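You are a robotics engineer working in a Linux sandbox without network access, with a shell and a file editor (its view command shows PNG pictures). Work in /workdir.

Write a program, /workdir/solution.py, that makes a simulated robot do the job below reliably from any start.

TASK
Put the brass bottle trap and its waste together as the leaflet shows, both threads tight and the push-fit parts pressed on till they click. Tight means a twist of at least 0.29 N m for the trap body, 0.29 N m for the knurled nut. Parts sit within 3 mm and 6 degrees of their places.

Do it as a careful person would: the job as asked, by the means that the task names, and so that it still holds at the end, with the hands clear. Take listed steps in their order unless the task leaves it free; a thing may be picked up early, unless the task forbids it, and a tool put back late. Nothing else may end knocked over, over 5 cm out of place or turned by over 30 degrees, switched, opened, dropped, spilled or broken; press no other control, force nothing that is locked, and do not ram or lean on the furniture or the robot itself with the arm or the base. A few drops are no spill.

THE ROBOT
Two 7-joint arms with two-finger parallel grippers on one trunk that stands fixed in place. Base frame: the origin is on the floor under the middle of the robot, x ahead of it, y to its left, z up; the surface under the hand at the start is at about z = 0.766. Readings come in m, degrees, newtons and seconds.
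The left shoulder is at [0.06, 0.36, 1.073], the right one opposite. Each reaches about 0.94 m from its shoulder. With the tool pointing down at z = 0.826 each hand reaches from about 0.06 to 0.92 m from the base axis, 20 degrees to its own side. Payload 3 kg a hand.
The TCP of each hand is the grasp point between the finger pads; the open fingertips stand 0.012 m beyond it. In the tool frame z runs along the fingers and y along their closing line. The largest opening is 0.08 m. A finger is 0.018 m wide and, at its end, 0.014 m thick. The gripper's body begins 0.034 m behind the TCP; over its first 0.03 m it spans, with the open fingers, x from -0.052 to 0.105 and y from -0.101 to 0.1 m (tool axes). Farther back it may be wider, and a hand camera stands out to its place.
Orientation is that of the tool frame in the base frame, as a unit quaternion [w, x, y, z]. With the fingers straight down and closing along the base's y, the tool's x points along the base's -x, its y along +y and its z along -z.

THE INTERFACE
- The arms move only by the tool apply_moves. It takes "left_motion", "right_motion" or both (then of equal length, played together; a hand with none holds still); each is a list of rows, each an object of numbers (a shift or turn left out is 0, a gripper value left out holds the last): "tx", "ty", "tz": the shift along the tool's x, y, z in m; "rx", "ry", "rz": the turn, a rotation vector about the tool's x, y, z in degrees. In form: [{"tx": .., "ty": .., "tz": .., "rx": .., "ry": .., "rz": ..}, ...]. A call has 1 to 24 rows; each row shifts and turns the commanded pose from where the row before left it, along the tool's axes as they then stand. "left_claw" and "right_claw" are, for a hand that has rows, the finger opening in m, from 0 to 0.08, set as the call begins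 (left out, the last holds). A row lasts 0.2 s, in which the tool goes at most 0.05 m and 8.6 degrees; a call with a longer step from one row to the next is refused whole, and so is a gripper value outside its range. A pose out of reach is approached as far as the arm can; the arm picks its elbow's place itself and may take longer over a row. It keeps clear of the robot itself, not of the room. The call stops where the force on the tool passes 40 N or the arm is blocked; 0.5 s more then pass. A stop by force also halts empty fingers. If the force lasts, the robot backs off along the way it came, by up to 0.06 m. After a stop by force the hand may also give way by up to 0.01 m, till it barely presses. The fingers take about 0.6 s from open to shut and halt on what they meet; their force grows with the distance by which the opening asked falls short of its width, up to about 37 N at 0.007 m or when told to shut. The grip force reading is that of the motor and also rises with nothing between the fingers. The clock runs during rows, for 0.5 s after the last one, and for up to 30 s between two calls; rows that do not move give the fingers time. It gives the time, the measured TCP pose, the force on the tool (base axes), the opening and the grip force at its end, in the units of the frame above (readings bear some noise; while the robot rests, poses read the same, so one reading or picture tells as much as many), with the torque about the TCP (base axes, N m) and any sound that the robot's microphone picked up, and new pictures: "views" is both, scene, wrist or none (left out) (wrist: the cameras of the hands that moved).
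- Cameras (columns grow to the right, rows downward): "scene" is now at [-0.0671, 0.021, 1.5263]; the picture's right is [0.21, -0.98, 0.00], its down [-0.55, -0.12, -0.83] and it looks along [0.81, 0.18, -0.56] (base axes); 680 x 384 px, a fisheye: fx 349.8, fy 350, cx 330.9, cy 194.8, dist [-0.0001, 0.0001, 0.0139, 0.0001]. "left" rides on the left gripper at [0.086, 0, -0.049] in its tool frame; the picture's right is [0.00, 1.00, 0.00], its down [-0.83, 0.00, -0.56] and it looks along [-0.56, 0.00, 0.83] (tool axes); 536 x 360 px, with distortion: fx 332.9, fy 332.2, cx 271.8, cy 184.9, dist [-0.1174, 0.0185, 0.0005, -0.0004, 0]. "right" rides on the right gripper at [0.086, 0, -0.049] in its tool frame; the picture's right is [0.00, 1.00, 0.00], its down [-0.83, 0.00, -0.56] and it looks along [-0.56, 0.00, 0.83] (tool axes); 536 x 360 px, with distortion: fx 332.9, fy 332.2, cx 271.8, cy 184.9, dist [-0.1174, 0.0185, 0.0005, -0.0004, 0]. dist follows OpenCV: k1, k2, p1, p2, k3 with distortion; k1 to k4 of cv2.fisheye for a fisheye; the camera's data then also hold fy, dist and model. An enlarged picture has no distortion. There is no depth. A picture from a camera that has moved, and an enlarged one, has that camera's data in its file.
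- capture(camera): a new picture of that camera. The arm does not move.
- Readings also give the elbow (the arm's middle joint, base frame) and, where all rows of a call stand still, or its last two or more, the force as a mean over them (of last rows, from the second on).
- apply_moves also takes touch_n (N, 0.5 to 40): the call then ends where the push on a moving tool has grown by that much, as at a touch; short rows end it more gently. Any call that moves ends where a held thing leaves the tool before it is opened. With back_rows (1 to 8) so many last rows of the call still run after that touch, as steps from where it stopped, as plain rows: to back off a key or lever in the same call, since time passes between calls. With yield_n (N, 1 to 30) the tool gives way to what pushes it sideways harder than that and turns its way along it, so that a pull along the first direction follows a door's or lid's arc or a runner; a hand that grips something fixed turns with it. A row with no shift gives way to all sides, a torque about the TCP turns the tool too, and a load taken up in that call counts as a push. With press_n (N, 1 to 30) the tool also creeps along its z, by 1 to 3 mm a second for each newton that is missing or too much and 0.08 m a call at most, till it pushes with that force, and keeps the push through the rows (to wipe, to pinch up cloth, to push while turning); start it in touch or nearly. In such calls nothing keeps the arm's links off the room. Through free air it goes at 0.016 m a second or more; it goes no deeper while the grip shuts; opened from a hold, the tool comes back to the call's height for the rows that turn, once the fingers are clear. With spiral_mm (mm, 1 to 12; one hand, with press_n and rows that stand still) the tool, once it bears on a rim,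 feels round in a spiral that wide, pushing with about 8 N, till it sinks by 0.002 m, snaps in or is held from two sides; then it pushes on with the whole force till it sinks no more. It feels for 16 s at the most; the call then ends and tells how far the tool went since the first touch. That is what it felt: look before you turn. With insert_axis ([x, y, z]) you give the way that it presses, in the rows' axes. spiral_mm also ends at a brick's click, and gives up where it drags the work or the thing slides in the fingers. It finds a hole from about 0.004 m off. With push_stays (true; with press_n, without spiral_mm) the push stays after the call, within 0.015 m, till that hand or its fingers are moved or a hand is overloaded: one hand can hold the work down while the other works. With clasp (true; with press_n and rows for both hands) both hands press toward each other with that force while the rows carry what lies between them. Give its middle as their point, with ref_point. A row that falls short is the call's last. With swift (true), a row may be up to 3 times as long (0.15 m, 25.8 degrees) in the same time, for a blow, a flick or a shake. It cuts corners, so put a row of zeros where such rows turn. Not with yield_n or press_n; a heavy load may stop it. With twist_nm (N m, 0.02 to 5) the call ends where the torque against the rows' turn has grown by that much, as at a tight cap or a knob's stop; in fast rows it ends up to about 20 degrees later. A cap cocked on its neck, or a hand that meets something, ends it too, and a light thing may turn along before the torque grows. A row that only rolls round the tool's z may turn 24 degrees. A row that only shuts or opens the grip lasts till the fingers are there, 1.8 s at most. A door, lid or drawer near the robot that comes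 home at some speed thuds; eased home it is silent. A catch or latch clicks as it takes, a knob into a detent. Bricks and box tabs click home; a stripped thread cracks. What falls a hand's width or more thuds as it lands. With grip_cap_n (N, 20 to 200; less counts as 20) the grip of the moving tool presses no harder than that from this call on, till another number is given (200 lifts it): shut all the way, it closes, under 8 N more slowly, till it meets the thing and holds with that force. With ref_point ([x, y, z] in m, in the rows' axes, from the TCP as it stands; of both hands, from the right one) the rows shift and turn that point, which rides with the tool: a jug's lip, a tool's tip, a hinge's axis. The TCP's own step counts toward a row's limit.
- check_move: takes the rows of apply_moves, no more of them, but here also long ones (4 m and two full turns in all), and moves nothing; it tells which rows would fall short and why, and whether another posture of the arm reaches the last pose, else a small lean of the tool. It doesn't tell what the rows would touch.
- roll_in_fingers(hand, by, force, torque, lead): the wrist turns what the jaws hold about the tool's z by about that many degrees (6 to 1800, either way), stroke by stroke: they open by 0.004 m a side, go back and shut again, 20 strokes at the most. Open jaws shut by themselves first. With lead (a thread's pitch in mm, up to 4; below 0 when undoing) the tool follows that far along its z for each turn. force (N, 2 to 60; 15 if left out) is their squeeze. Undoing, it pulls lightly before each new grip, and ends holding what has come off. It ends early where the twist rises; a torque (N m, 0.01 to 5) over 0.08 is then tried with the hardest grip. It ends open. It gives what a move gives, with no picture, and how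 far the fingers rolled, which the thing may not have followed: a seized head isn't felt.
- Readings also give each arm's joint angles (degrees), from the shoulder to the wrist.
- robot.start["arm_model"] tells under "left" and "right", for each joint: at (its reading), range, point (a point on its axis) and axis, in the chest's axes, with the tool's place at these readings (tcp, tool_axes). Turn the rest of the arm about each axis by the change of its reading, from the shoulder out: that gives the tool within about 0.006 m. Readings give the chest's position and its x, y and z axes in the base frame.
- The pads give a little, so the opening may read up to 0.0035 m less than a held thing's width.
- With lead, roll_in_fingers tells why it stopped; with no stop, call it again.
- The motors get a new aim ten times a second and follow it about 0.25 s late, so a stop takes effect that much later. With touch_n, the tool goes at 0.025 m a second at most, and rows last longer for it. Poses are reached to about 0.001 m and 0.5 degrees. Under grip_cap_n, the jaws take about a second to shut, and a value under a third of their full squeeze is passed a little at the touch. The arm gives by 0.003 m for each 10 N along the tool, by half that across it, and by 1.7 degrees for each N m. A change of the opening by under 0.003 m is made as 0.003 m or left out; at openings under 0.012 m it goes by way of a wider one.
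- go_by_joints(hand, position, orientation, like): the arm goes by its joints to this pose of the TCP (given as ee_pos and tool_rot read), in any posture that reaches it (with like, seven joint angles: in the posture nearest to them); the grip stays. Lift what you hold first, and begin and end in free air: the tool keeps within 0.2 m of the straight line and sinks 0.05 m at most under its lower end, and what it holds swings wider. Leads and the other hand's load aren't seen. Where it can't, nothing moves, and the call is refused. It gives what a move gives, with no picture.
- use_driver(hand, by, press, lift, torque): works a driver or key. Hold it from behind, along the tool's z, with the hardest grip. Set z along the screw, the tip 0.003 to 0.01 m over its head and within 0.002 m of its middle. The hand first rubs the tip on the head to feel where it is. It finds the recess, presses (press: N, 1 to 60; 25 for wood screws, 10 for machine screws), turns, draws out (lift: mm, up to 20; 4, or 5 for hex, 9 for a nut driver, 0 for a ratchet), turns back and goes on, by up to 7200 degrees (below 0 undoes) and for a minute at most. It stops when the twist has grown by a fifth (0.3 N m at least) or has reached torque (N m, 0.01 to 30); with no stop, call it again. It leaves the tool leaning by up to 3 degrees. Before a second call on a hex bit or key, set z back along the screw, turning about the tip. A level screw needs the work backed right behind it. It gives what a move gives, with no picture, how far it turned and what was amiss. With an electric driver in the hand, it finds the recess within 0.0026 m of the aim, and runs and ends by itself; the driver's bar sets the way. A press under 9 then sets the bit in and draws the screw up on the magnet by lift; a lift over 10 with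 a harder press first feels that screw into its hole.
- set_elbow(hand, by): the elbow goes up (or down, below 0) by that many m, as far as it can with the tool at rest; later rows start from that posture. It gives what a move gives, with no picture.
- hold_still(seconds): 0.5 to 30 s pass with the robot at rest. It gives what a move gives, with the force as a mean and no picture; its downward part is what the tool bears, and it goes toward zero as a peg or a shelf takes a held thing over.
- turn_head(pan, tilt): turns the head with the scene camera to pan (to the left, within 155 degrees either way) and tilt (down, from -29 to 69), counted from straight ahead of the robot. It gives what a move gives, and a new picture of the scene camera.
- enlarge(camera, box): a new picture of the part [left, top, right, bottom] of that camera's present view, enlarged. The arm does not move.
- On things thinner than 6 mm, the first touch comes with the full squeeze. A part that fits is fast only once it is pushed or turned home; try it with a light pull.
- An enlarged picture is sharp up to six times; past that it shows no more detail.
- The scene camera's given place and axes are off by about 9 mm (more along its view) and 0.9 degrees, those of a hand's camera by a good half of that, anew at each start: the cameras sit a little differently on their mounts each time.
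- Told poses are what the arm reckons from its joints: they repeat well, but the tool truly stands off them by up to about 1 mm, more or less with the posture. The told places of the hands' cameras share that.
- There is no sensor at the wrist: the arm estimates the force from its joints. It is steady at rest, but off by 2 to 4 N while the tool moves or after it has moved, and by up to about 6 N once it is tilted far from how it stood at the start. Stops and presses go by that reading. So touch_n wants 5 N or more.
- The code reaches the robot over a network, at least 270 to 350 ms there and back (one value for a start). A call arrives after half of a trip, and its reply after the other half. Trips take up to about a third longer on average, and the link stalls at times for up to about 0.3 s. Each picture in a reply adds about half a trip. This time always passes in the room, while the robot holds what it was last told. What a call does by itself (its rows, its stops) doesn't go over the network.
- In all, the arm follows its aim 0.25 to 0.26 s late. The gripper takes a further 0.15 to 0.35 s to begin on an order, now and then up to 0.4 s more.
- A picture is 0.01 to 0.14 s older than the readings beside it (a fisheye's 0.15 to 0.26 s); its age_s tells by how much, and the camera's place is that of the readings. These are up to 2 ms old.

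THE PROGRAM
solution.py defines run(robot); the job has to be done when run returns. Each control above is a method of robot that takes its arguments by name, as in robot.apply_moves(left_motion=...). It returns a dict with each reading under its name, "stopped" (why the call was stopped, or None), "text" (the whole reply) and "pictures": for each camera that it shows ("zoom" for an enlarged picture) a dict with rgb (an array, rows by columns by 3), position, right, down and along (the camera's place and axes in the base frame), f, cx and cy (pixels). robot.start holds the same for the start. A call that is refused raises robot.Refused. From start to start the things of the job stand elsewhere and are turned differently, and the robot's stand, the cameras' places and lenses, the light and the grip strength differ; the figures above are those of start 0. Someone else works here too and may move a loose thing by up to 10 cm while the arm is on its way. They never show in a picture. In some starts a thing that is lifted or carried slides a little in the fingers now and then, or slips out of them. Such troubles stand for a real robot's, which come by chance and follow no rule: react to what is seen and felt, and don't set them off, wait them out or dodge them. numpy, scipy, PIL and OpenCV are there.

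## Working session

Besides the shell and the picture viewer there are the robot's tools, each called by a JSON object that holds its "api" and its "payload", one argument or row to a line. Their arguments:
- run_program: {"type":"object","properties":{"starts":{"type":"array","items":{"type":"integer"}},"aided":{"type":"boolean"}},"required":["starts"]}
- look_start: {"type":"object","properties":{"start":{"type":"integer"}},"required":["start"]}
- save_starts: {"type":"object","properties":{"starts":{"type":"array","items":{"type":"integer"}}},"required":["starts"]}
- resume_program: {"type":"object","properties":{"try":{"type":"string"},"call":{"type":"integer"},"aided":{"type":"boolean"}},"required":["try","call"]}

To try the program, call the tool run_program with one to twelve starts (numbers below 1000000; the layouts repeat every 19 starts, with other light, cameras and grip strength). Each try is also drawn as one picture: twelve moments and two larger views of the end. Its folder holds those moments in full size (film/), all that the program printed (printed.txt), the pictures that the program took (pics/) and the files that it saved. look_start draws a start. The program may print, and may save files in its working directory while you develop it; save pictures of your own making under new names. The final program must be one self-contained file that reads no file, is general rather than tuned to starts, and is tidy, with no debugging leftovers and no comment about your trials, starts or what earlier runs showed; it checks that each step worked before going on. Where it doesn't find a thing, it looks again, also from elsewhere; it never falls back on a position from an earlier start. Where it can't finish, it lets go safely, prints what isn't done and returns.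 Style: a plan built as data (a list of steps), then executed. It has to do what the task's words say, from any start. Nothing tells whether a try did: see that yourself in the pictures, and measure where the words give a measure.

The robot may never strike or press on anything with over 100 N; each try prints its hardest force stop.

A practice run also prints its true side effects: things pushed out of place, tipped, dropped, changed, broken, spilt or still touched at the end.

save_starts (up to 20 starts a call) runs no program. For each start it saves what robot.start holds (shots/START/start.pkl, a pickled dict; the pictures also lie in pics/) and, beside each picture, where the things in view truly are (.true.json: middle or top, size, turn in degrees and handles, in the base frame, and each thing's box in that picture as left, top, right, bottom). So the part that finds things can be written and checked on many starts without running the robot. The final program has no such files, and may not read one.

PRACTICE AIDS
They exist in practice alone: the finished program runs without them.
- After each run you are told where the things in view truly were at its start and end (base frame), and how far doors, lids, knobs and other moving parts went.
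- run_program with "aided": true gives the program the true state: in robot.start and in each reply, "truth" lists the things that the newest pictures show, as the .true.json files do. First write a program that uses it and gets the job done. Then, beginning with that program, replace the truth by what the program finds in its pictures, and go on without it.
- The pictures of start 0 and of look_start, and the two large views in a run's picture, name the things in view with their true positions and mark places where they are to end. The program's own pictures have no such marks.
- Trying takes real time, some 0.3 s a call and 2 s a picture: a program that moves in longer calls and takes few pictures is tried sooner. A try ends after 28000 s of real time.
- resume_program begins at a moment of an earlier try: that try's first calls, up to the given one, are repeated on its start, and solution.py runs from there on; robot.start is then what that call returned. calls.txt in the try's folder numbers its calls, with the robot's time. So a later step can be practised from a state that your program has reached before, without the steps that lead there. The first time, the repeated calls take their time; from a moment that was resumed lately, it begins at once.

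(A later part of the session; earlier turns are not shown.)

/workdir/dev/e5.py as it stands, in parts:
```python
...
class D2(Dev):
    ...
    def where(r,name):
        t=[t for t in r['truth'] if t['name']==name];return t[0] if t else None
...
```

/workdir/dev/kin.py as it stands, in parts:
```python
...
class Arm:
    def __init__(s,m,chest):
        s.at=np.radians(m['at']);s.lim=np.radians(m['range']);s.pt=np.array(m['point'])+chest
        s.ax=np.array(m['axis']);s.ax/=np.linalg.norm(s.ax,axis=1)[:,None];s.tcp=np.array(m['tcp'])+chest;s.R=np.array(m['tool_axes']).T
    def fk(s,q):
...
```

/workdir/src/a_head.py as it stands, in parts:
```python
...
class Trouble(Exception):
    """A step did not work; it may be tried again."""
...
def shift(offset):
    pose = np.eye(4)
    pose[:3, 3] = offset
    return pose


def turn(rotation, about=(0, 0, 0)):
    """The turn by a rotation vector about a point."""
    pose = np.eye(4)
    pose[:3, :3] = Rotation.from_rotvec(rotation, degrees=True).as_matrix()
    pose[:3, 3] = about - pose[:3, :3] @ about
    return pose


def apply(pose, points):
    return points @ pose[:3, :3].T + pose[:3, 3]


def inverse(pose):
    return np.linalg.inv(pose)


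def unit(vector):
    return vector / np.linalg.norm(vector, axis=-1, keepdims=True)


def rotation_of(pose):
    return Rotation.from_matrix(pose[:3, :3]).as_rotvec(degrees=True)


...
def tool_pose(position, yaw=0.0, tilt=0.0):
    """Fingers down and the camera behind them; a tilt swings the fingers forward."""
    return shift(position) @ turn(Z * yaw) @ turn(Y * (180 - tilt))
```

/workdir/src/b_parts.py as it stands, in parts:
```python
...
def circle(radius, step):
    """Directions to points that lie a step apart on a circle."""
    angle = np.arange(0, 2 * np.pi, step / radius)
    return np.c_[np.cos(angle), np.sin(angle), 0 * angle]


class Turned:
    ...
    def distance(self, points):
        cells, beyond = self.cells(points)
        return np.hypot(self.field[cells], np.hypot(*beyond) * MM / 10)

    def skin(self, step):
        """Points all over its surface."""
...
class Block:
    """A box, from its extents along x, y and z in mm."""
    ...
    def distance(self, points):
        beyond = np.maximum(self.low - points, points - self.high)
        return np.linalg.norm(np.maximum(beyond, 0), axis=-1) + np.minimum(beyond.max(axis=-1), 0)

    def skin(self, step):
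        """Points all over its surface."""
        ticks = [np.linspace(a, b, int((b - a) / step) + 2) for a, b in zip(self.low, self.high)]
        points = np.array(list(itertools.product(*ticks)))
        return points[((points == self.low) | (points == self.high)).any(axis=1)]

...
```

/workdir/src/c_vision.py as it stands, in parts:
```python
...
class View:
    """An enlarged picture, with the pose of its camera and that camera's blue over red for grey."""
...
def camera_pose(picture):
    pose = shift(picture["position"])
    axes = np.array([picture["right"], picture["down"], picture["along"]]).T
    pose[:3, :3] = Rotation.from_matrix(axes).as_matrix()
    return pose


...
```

View /workdir/pics/s.png

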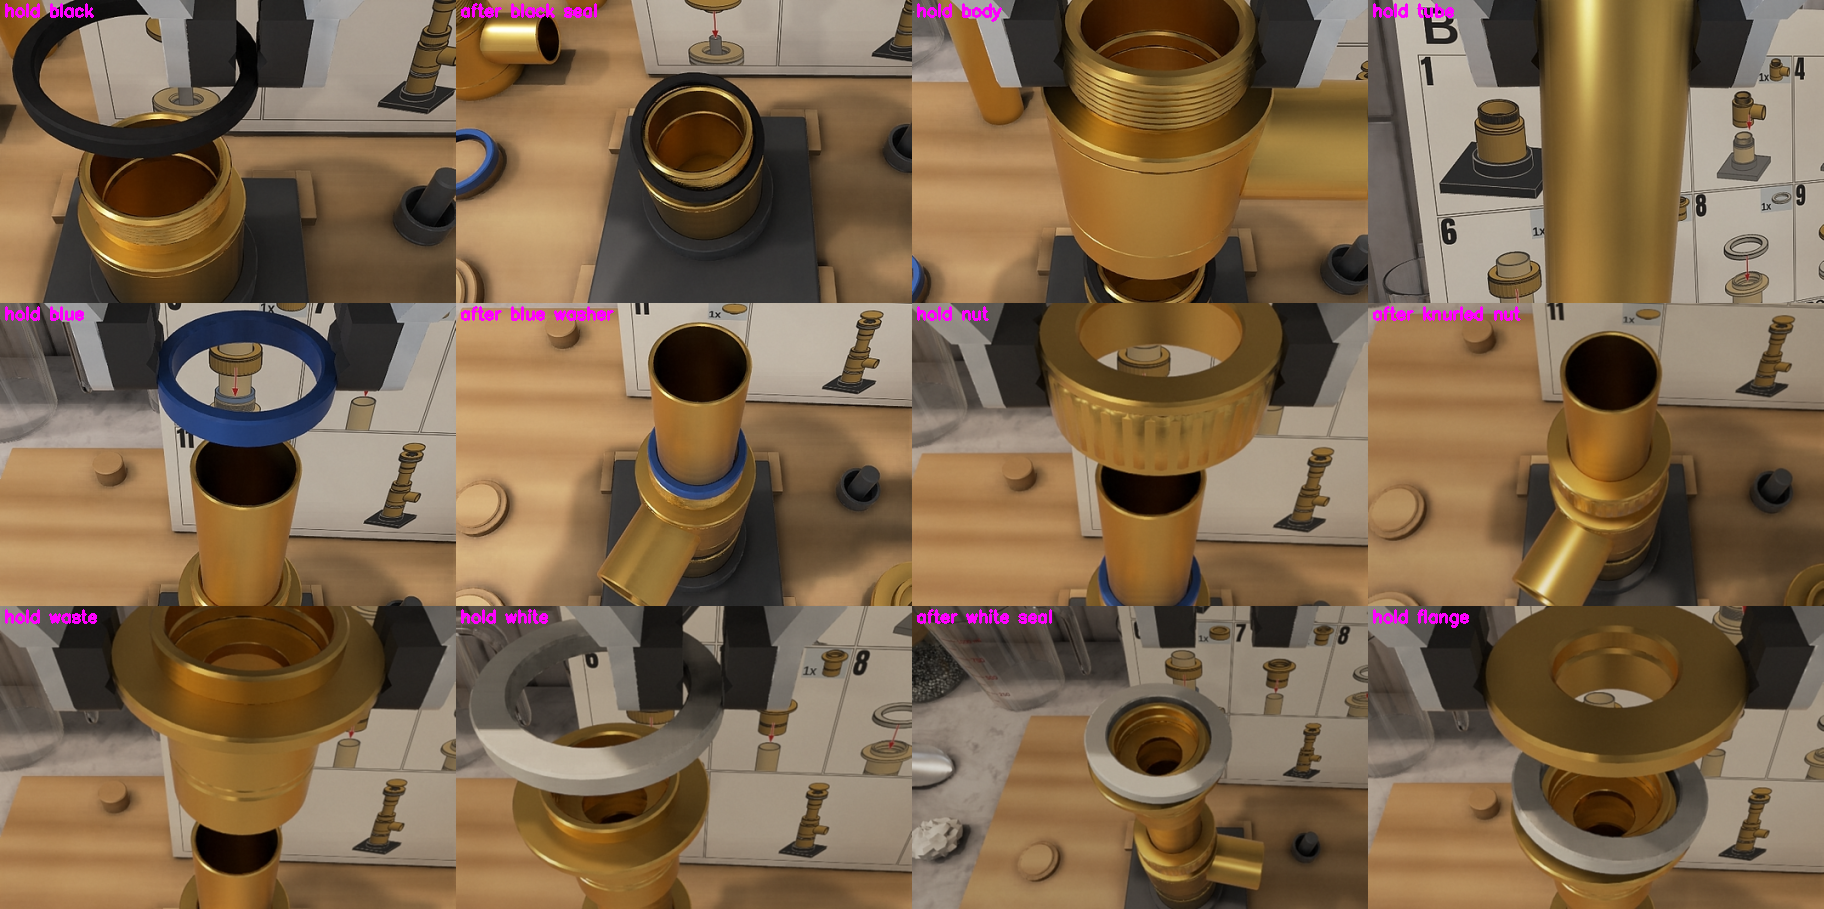

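```bash
cd /workdir; grep -h "^rim" runs/016_start*/printed.txt | cut -c1-110 | head -5; grep -n "^waste\|^push\|^flange\|^collar\|^neck\|^down\|^blue\|^nut \|^tube\|^foot" runs/016_start10/printed.txt | sed 's/; the c[^[]*//; s/ e [^F]*F/ F/; s/ M \[[^]]*\]//; s/(left hand)\|(right hand)//; s/the force on the tool changed by as much as was asked/TOUCH/' | cut -c1-150; grep -h "^hair\|^dome" runs/015*/printed.txt | cut -c1-200 | head; grep -h "stopped\b" -r runs/016_start10/calls.txt | head -3; sed -n 20,26p runs/016_start10/calls.txt | cut -c1-200
```

```text
rim l 28.7 [0.5828, 0.1246, 0.8702] e [-0.2, -0.1, 0.0] [0.0, 0.0, -0.0] F [0.7, -0.5, 1.2] M [0.06, 0.15, 0.0
rim l 26.4 [0.5833, 0.0751, 0.8702] e [0.3, 0.4, 0.0] [0.1, 0.1, 0.1] F [-0.5, -1.1, -0.6] M [0.06, 0.09, 0.18
rim l 25.9 [0.5823, 0.0742, 0.871] e [-0.7, -0.5, 0.0] [-0.1, 0.1, 0.1] F [0.2, 0.3, 0.1] M [-0.01, 0.09, -0.0
rim l 26.2 [0.6827, 0.1242, 0.8705] e [-0.3, -0.5, 0.0] [-0.1, -0.0, 0.2] F [2.5, 0.9, 1.2] M [-0.16, 0.31, 0.
rim l 24.7 [0.6333, 0.0746, 0.8708] e [0.3, -0.1, 0.0] [-0.0, 0.1, -0.0] F [-1.2, 0.3, -0.6] M [-0.08, -0.01, 
14:down l 35.4 [0.5276, 0.1852, 0.799] F [-0.1, 0.3, -0.2] w 0.0161 row 14 : TOUCH; the  
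20:neck l 46.5 [0.5827, 0.0496, 0.8711] F [0.1, 0.5, 0.0] w 0.0049 row 11 : TOUCH; the  
27:down l 56.2 [0.6827, 0.239, 0.8413] F [0.4, -0.2, 0.1] w 0.0598  
94:down l 140.9 [0.7579, 0.1832, 0.8795] F [0.3, -0.6, -2.1] w 0.0504 row 4 : TOUCH
100:tube l 155.6 [0.5837, 0.073, 0.9753] F [0.4, 0.9, -0.6] w 0.0315 row 22 : TOUCH; the  
101:tube push l 159.4 [0.5838, 0.0735, 0.9751] F [1.0, 0.0, -1.3] w 0.0313 row 15 : TOUCH; the  
109:down l 171.7 [0.6051, 0.2198, 0.7965] F [0.2, -0.1, -1.2] w 0.0503  
115:blue l 186.1 [0.5825, 0.0747, 0.9466] F [0.4, 0.1, -0.3] w 0.0382  
124:down r 201.0 [0.6205, -0.1165, 0.7895] F [0.3, -0.5, 0.5] w 0.065  
130:nut r 216.3 [0.5839, 0.0731, 0.9474] F [-1.4, 2.0, 0.2] w 0.0489  
316:down r 496.5 [0.5335, -0.0514, 0.8184] F [-1.0, 0.6, -0.1] w 0.0749  
322:waste r 509.2 [0.5844, 0.0731, 1.0069] F [-0.5, -0.4, -1.7] w 0.0566 row 13 : TOUCH; the 
323:push r 512.6 [0.5847, 0.0731, 1.0057] F [-0.4, -1.0, -3.1] w 0.0566 row 13 : TOUCH; the ['heard: snap']
324:push r 517.4 [0.585, 0.0746, 1.0004] F [-3.0, -1.3, 21.3] w 0.0566  
328:foot 0.9566
333:down r 532.0 [0.5341, -0.1656, 0.7985] F [-0.1, 0.9, -0.5] w 0.0175 row 14 : TOUCH; the 
339:collar r 544.2 [0.5851, 0.0488, 1.0244] F [-0.9, -0.7, 0.5] w 0.0088 row 6 : TOUCH; the  
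347:down r 555.9 [0.5339, -0.2319, 0.7967] F [0.3, -0.3, 0.5] w 0.0723  
353:flange r 570.6 [0.5849, 0.0728, 1.0232] F [-1.3, 0.7, 0.1] w 0.0566 row 16 : TOUCH; the 
354:push r 575.4 [0.5851, 0.0742, 1.0187] F [-2.3, 0.2, 24.8] w 0.0566  ['heard: snap']
362:down r 587.6 [0.6199, -0.0423, 0.8264] F [-0.7, -0.8, -1.0] w 0.0355 row 3 : TOUCH; the  
hair push8 right t 71.8 p [0.5329, -0.05, 0.8488] q [-0.002, 0.002, 1.0, 0.0] F [1.2, -1.1, 0.3] M [0.07, 0.21, 0.05] w 0.0 30.8 stop None []
hair push16 right t 75.3 p [0.5329, -0.05, 0.8436] q [-0.002, 0.002, 1.0, 0.0] F [1.1, -1.9, 1.2] M [0.05, 0.22, -0.02] w 0.0 31.2 stop stopped in row 13 (right hand): the force on the tool changed by
hair push28 right t 78.8 p [0.533, -0.05, 0.8437] q [-0.002, 0.002, 1.0, 0.0] F [1.8, -2.7, 1.0] M [0.24, 0.32, -0.06] w 0.0 31.0 stop stopped in row 13 (right hand): the force on the tool changed by 
dome right t 103.0 p [0.5328, -0.0507, 0.8608] q [-0.001, 0.003, 1.0, -0.003] F [1.4, -2.1, -0.4] M [0.07, 0.13, -0.03] w 0.053 43.9 stop None []
dome push8 right t 108.2 p [0.5332, -0.0505, 0.8437] q [0.0, 0.003, 1.0, -0.003] F [1.1, -2.5, 1.5] M [0.36, 0.16, 0.11] w 0.053 44.4 stop stopped in row 22 (right hand): the force on the tool changed
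dome push16 right t 111.0 p [0.5328, -0.05, 0.8437] q [-0.001, 0.003, 1.0, -0.002] F [1.1, -2.6, 1.9] M [0.29, 0.22, -0.01] w 0.053 44.2 stop stopped in row 10 (right hand): the force on the tool chan
dome push28 right t 114.8 p [0.5331, -0.0502, 0.8436] q [0.002, 0.003, 1.0, 0.0] F [1.2, -0.8, 1.6] M [0.13, 0.09, -0.06] w 0.053 44.1 stop stopped in row 14 (right hand): the force on the tool change
hair push8 right t 73.5 p [0.5828, -0.051, 0.8478] q [0.0, 0.0, 1.0, -0.002] F [-0.3, -0.4, 1.1] M [0.03, -0.06, 0.21] w 0.0109 40.4 stop None []
hair push16 right t 76.3 p [0.583, -0.0506, 0.8469] q [0.0, 0.0, 1.0, -0.002] F [-1.0, -0.5, 1.9] M [0.05, -0.11, 0.22] w 0.0109 41.6 stop stopped in row 10 (right hand): the force on the tool changed
hair push28 right t 80.2 p [0.5839, -0.0503, 0.8468] q [0.001, 0.0, 1.0, -0.002] F [-1.5, -1.9, 1.9] M [0.13, 0.02, 0.19] w 0.0109 41.0 stop stopped in row 15 (right hand): the force on the tool chang
20 30.2 s apply_moves
21 30.4 s enlarge
22 31.8 s apply_moves
23 35.4 s apply_moves
24 37.0 s apply_moves
25 38.6 s apply_moves
26 40.4 s apply_moves
```

```bash
cd /workdir; cat > src/d_room.py <<'E'
# ---------------------------------------------------------------- the room and the arms

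COUNTER_HEIGHT = 0.766
# In the kit's frame: the origin is on the board under the bottle, x points at the leaflet.
COUNTER = Block((-355, 350), (-385, 900), (-800, -9))
BOARD = Block((-100, 210), (-370, 210), (-9, 0))
LEAFLET = Block((0, 100), (-370, 50), (0, 320)), shift(X * 0.0945) @ turn(Y * 21.3)
KEEP_OUT = [
    Block((-90, 350), (228, 900), (-9, 38)),       # small toiletries beside the board
    Block((-150, 350), (295, 900), (-9, 60)),
    Block((100, 350), (300, 900), (-9, 275)),      # tall bottles
    Block((212, 350), (-385, 900), (-9, 140)),     # jugs behind the board
    Block((190, 350), (-24, 900), (535, 1500)),    # wall cupboard
    Block((350, 900), (-900, 900), (-800, 1500)),  # walls
    Block((-900, 900), (-900, -685), (-800, 1500))]
TRUNK = Block((-300, 110), (-170, 170), (0, 1650))

# In the tool's frame.
FINGERTIP = 0.012
HAND_BODY = np.vstack([block.skin(0.013) for block in (
    Block((-22, 22), (-102, 102), (-50, -34)), Block((-32, 32), (-102, 102), (-105, -50)),
    Block((-52, -32), (-18, 18), (-100, -48)), Block((66, 106), (-20, 20), (-69, -30)))])


def fingers(opening):
    """The two fingers at an opening, as solids in the tool's frame."""
    return [(block, turn(Z * side) @ shift(Y * opening / 2)) for side in (0, 180) for block in (
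        Block((-9, 9), (0, 15.5), (3, 12)), Block((-9, 9), (0, 20), (-8, 3)),
        Block((-10.5, 10.5), (0, 27), (-34, -8)))]


def hand_balls(opening, load=None):
    """The hand and what it holds, as points in the tool's frame with a margin for each."""
    groups = [(HAND_BODY, 4 * MM)]
    groups += [(apply(pose, block.skin(0.01)), MM / 2) for block, pose in fingers(opening)]
    if load:
        groups += [(apply(pose, shape.skin(0.012)), 2 * MM) for shape, pose in load[0].solids(load[1])]
    return (np.vstack([points for points, _ in groups]),
            np.concatenate([np.full(len(points), margin) for points, margin in groups]))


class Room:
    """Where the kit and its parts are, and what the arms have to keep clear of."""

    def __init__(self, kit):
        self.kit = kit
        self.loose = {}
        self.fitted = {BOTTLE: np.eye(4)}

    def pose_of(self, part):
        return self.kit @ self.fitted[part] if part in self.fitted else self.loose[part]

    def on_axis(self, height, heading=0.0):
        """The pose of an upright part on the trap's axis, with its foot at a height in mm."""
        return self.kit @ shift(Z * height * MM) @ turn(Z * heading)

    def height_of(self, pose):
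        return (pose[2, 3] - self.kit[2, 3]) / MM

    def stack(self, but=None):
        return [solid for part in self.fitted if part is not but
                for solid in part.solids(self.pose_of(part))]

    def ground(self, points):
        """The points on the stand, the board or the counter that lie under these points."""
        local = apply(inverse(self.kit), points)
        local[..., 2] = COUNTER.high[2]
        for block in (BOARD, STAND):
            over = ((local > block.low) & (local < block.high))[..., :2].all(axis=-1)
            local[..., 2] = np.where(over, block.high[2], local[..., 2])
        return apply(self.kit, local)

    def spots(self):
        """A grid of the places where a loose part can be."""
        local = np.mgrid[-0.34:0.22:0.004, -0.38:0.33:0.004, 0:1].reshape(3, -1).T
        block, pose = LEAFLET
        return self.ground(apply(self.kit, local[block.distance(apply(inverse(pose), local)) > 0.008]))

    def solids(self, snug):
        """All solids, each with whether the hand may come close to it."""
        yield from ((block, self.kit, True) for block in (COUNTER, BOARD))
        yield from ((block, self.kit, False) for block in KEEP_OUT)
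        yield LEAFLET[0], self.kit @ LEAFLET[1], False
        yield TRUNK, np.eye(4), False
        for part in (*self.fitted, *self.loose):
            yield from ((*solid, part in snug) for solid in part.solids(self.pose_of(part)))

    def clearance(self, points, margins, snug=()):
        """The least free gap round each set of balls; close work counts only where it touches."""
        least = np.full(points.shape[:-2], 0.1)
        centres = points.mean(axis=-2)
        reach = (np.linalg.norm(points - centres[..., None, :], axis=-1) + margins).max(axis=-1)
        for shape, pose, close in self.solids(snug):
            near = shape.distance(apply(inverse(pose), centres)) < reach + 0.05
            gaps = (shape.distance(apply(inverse(pose), points[near])) - margins).min(axis=-1)
            least[near] = np.minimum(least[near], np.where(close & (gaps >= 0), 0.1, gaps))
        return least

    def hand_clearance(self, poses, balls, snug=()):
        points = balls[0] @ np.swapaxes(poses[..., :3, :3], -1, -2) + poses[..., None, :3, 3]
        return self.clearance(points, balls[1], snug)


class Arm:
    """The kinematics of one arm, for many postures (rows of joint angles) at once."""

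    RADII = np.array([75, 75, 75, 70, 60, 50, 70, 65, 65, 65, 58]) * MM
    EASY = np.array([15, 10, 0, 105, 0, 65, -20])

    def __init__(self, model, chest):
        self.zero = np.array(model["at"])
        self.low, self.high = np.array(model["range"]).T
        self.points = apply(chest, np.array(model["point"]))
        self.axes = unit(np.array(model["axis"])) @ chest[:3, :3].T
        self.tool = shift(model["tcp"])
        self.tool[:3, :3] = Rotation.from_matrix(np.array(model["tool_axes"]).T).as_matrix()
        self.tool = chest @ self.tool
        spread = np.array([60, 45, 75, 45, 120, 55, 130]) * np.random.default_rng(0).uniform(-1, 1, (24, 7))
        spread[:3, :6], spread[:3, 6] = 0, (-110, 0, 80)
        self.seeds = self.EASY + spread

    def forward(self, joints):
        """The tool's pose, and a point on and the direction of each joint's axis."""
        turned, moved = np.eye(3) * np.ones((len(joints), 1, 1)), np.zeros((len(joints), 3))
        points, axes = [], []
        for point, axis, angle in zip(self.points, self.axes, (joints - self.zero).T):
            points.append(turned @ point + moved)
            axes.append(turned @ axis)
            turned = turned @ Rotation.from_rotvec(angle[:, None] * axis, degrees=True).as_matrix()
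            moved = points[-1] - turned @ point
        chain = np.eye(4) * np.ones((len(joints), 1, 1))
        chain[:, :3, :3], chain[:, :3, 3] = turned, moved
        return chain @ self.tool, np.stack(points, axis=1), np.stack(axes, axis=1)

    def solve(self, goals, joints, rounds):
        """The postures nearest to the given ones that reach the goals, and whether they do."""
        for _ in range(rounds):
            tools, points, axes = self.forward(joints)
            turns = Rotation.from_matrix(goals[:, :3, :3] @ np.swapaxes(tools[:, :3, :3], 1, 2))
            misses = np.c_[goals[:, :3, 3] - tools[:, :3, 3], turns.as_rotvec() / 4]
            slopes = np.concatenate([np.cross(axes, tools[:, None, :3, 3] - points), axes / 4], axis=2)
            weights = np.linalg.solve(np.swapaxes(slopes, 1, 2) @ slopes + 3e-4 * np.eye(6), misses[..., None])
            steps = np.degrees(slopes @ weights)[..., 0]
            steps /= np.maximum(1, abs(steps).max(axis=1, keepdims=True) / 17)
            joints = np.clip(joints + steps, self.low, self.high)
        return joints, np.linalg.norm(misses, axis=1) < MM

    def follow(self, paths, joints, rounds=14):
        """The postures along each path of poses, and whether the whole path is reached."""
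        postures, reached = [], True
        for goals in np.swapaxes(paths, 0, 1):
            joints, there = self.solve(goals, joints, 14 if postures else rounds)
            postures.append(joints)
            reached = reached & there
        return np.stack(postures, axis=1), reached

    def play(self, postures):
        """How far the joints stay from their stops."""
        return np.minimum(postures - self.low, self.high - postures).min(axis=-1)

    def balls(self, postures):
        """The middles of the balls of RADII that cover the links from the elbow on."""
        tools, points, axes = self.forward(postures.reshape(-1, 7))
        elbow, wrist, side, back = points[:, 3], points[:, 4], axes[:, 5], -tools[:, :3, 2]
        up = axes[:, 4] * np.sign(((elbow - wrist) * axes[:, 4]).sum(axis=1, keepdims=True))
        balls = [points[:, 2], elbow + 0.04 * axes[:, 3], elbow - 0.04 * axes[:, 3], wrist + 0.25 * up,
                 wrist + 0.17 * up + 0.05 * side, wrist + 0.09 * up + 0.08 * side, wrist + 0.075 * side,
                 wrist - 0.01 * side, *(tools[:, :3, 3] + back * way for way in (0.232, 0.167, 0.125))]
        return np.stack(balls, axis=1).reshape(*postures.shape[:-1], -1, 3)


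@dataclass
class Option:
    """A way of doing something: the tool's poses, its cost and, once solved, the first posture."""
    cost: float
    path: list
    joints: np.ndarray = None


def best_option(room, arm, options, balls, snug=(), limit=np.inf):
    """The cheapest option under the limit that the arm can follow with room to spare, or None."""
    options = [option for option in options if option.cost < limit]
    if not options:
        return None
    paths = np.array([option.path for option in options])
    gaps = room.hand_clearance(paths, balls, snug).min(axis=1)
    costs = np.array([option.cost for option in options]) + 2 * np.clip(1 - gaps / 0.02, 0, 1)
    order = [i for i in np.argsort(costs) if gaps[i] >= 0]
    best = None
    while order and costs[order[0]] < limit:
        batch, order = np.repeat(order[:8], len(arm.seeds)), order[8:]
        seeds = np.resize(arm.seeds, (len(batch), 7))
        postures, reached = arm.follow(paths[batch], seeds, rounds=35)
        play = arm.play(postures).min(axis=1)
        gap = room.clearance(arm.balls(postures), arm.RADII).min(axis=1)
        totals = (costs[batch] + 3 * np.clip(1 - play / 30, 0, 1) + 1.5 * np.clip(1 - gap / 0.04, 0, 1)
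                  + (((postures - arm.EASY) / (arm.high - arm.low)) ** 2).sum(axis=2).mean(axis=1))
        smooth = abs(np.diff(postures[..., :6], axis=1)).max(axis=(1, 2), initial=0) < 50
        totals[~(reached & smooth & (play > 8) & (gap > 0))] = np.inf
        i = totals.argmin()
        if totals[i] < limit:
            limit = totals[i]
            best = Option(limit, options[batch[i]].path, postures[i, 0])
    return best


def clear_routes(room, arm, joints, start, goal, goal_joints, balls):
    """Routes between two poses, the lowest first: straight up, across by joints, straight down.

    A route is given as the two ends of its crossing and the posture at the second one.
    """
    low = min(start[2, 3], goal[2, 3])
    lifts = np.array([[-back * room.kit[:3, 0] + Z * max(0, low + rise - end[2, 3]) for end in (start, goal)]
                      for back in (0, 0.08) for rise in (0, 0.03, 0.06, 0.1, 0.15, 0.2, 0.26, 0.32)])
    legs, usable = [], True
    for end, posture, ways in ((start, joints, lifts[:, 0]), (goal, goal_joints, lifts[:, 1])):
        paths = np.array([[shift(way * share) @ end for share in np.linspace(0, 1, 5)] for way in ways])
        postures, reached = arm.follow(paths, np.tile(posture, (len(ways), 1)))
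        usable = usable & reached & (arm.play(postures[:, -1]) > min(8, arm.play(posture) - 1))
        legs.append(postures)
    crossing = np.linspace(legs[0][:, -1], legs[1][:, -1], 22, axis=1)
    postures = np.concatenate([legs[0], crossing, legs[1][:, ::-1]], axis=1)
    tools = arm.forward(postures.reshape(-1, 7))[0].reshape(*postures.shape[:2], 4, 4)
    gaps = np.minimum(room.hand_clearance(tools, balls),
                      room.clearance(arm.balls(postures), arm.RADII))
    wanted = np.minimum(0.015, np.linspace(gaps[:, 0], gaps[:, -1], gaps.shape[1], axis=1) - 2 * MM)
    wanted[:, :5], wanted[:, -5:] = np.minimum(0.002, gaps[:, :1] - MM), np.minimum(0.002, gaps[:, -1:] - MM)
    usable = usable & (gaps > wanted).all(axis=1)
    return [(shift(up) @ start, shift(down) @ goal, posture)
            for (up, down), posture in zip(lifts[usable], legs[1][usable, -1])]


E
cat > src/e_hand.py <<'E'
# ---------------------------------------------------------------- cameras and hands

class Camera:
    def __init__(self, robot, name):
        self.robot, self.name = robot, name
        self.lens = robot.start["pictures"][name]
        image = self.lens["rgb"] + 3.0
        self.grey = np.percentile(image[..., 2] / image[..., 0], 70)
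        self.correction = np.eye(4)

    def look(self, pose, points):
        """An enlarged picture of the points, from the camera at a pose."""
        local = apply(inverse(pose), points)
        across = np.hypot(local[:, :1], local[:, 1:2]) + 1e-9
        reach = np.arctan2(across, local[:, 2:])
        if self.lens["model"] != "fisheye":
            reach = reach + reach ** 3 / 4
        pixels = [self.lens["cx"], self.lens["cy"]] + self.lens["f"] * reach * local[:, :2] / across
        size = np.array(self.lens["rgb"].shape[1::-1])
        low = np.clip(pixels.min(axis=0), 0, size - 60)
        high = np.clip(pixels.max(axis=0), low + 60, size)
        reply = self.robot.enlarge(camera=self.name, box=[int(edge) for edge in (*low, *high)])
        return View(reply["pictures"]["zoom"], self.correction, self.grey)


class Hand:
    """One arm with its gripper and camera. It keeps track of the pose last asked of it."""

    def __init__(self, robot, side):
        self.robot, self.side, self.reply = robot, side, robot.start
        chest = shift(robot.start["chest position"])
        chest[:3, :3] = np.array(robot.start["chest axes"]).T
        self.arm = Arm(robot.start["arm_model"][side], chest)
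        self.camera = Camera(robot, side)
        self.mount = inverse(self.measured) @ camera_pose(self.camera.lens)
        self.rest = tool_pose([0.33, 0.43 if side == "left" else -0.43, 1.08])
        self.pose = self.measured
        self.opening = self.reading("gripper_width")
        self.load = None
        self.sounds = []

    def reading(self, name):
        return np.array(self.reply[f"{self.side}_{name}"], float)

    @property
    def measured(self):
        pose = shift(self.reading("ee_pos"))
        pose[:3, :3] = Rotation.from_quat(np.roll(self.reading("tool_rot"), -1)).as_matrix()
        return pose

    @property
    def joints(self):
        return self.reading("joint angles")

    def solids(self):
        """The fingers, and the part between them, as things that hide others."""
        held = self.load[0].solids(self.load[1]) if self.load else []
        return [(shape, self.measured @ pose) for shape, pose in fingers(self.reading("gripper_width")) + held]

    def look(self, centre, radius):
        """An enlarged picture of a ball."""
        camera = self.measured @ self.mount
        return self.camera.look(camera, centre + radius * circle(1, 0.3) @ camera[:3, :3].T)

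    def note(self, reply, goal):
        """Take in the reply to a move. Tells whether a guard ended it; other stops are trouble."""
        self.reply, stop = reply, reply["stopped"] or ""
        self.sounds += [line for line in reply["text"].splitlines() if line.startswith("heard")]
        way, measured = goal[:3, 3] - self.pose[:3, 3], self.measured
        if "row's line" in stop and way.any():
            goal = shift(unit(way) * (unit(way) @ (measured - goal)[:3, 3])) @ goal
        elif stop or np.linalg.norm((measured - goal)[:3, 3]) > 0.015:
            goal = measured
        self.pose = goal
        if self.load and ("left the tool" in stop or self.reading("gripper_width") < self.load[0].width * MM / 3):
            self.load = None
            raise Trouble("it slipped out of the fingers")
        if stop and "asked" not in stop:
            raise Trouble(f"the {self.side} hand was stopped: {stop}")
        return bool(stop)

    def play(self, poses, **options):
        """Go through the poses, one row each. Tells whether a guard ended the move."""
        for first in range(0, len(poses), 24):
            batch = poses[first:first + 24]
            steps = [inverse(one) @ other for one, other in zip([self.pose, *batch], batch)]
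            rows = [dict(zip(("tx", "ty", "tz", "rx", "ry", "rz"), map(float, (*step[:3, 3], *rotation_of(step)))))
                    for step in steps]
            reply = self.robot.apply_moves(**{f"{self.side}_motion": rows}, **options)
            if self.note(reply, batch[-1]):
                return True
        return False

    def glide(self, goal, step=0.04, **options):
        """Go straight to a pose, in rows of at most a step."""
        way, rotation = (goal - self.pose)[:3, 3], rotation_of(goal @ inverse(self.pose))
        count = int(max(np.linalg.norm(way) / step, np.linalg.norm(rotation) / 8)) + 1
        return self.play([shift(way * share) @ turn(rotation * share, self.pose[:3, 3]) @ self.pose
                          for share in np.arange(1, count + 1) / count], **options)

    def feel(self, goal, force, step=0.002):
        """Go toward a pose till something resists with a force. Tells whether something did."""
        before = None
        while self.glide(goal, step, touch_n=force):
            if before is not None and np.linalg.norm(self.measured[:3, 3] - before) < MM:
                return True
            before = self.measured[:3, 3]
        return False

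    def swing_to(self, goal, joints):
        """Go to a pose by the joints."""
        rotation = np.roll(Rotation.from_matrix(goal[:3, :3]).as_quat(), 1)
        self.note(self.robot.go_by_joints(hand=self.side, position=goal[:3, 3].tolist(),
                                          orientation=rotation.tolist(), like=joints.tolist()), goal)

    def open(self, width):
        self.load = None
        if abs(width - self.opening) > MM:
            self.opening = width
            self.play([self.pose], **{f"{self.side}_claw": float(width)})

    def shut(self, force=200):
        """Shut the fingers, and give the width of what they hold."""
        self.opening = 0.0
        self.play([self.pose], grip_cap_n=force, **{f"{self.side}_claw": 0.0})
        return float(self.reading("gripper_width"))


E
```

```text
(no output)
```

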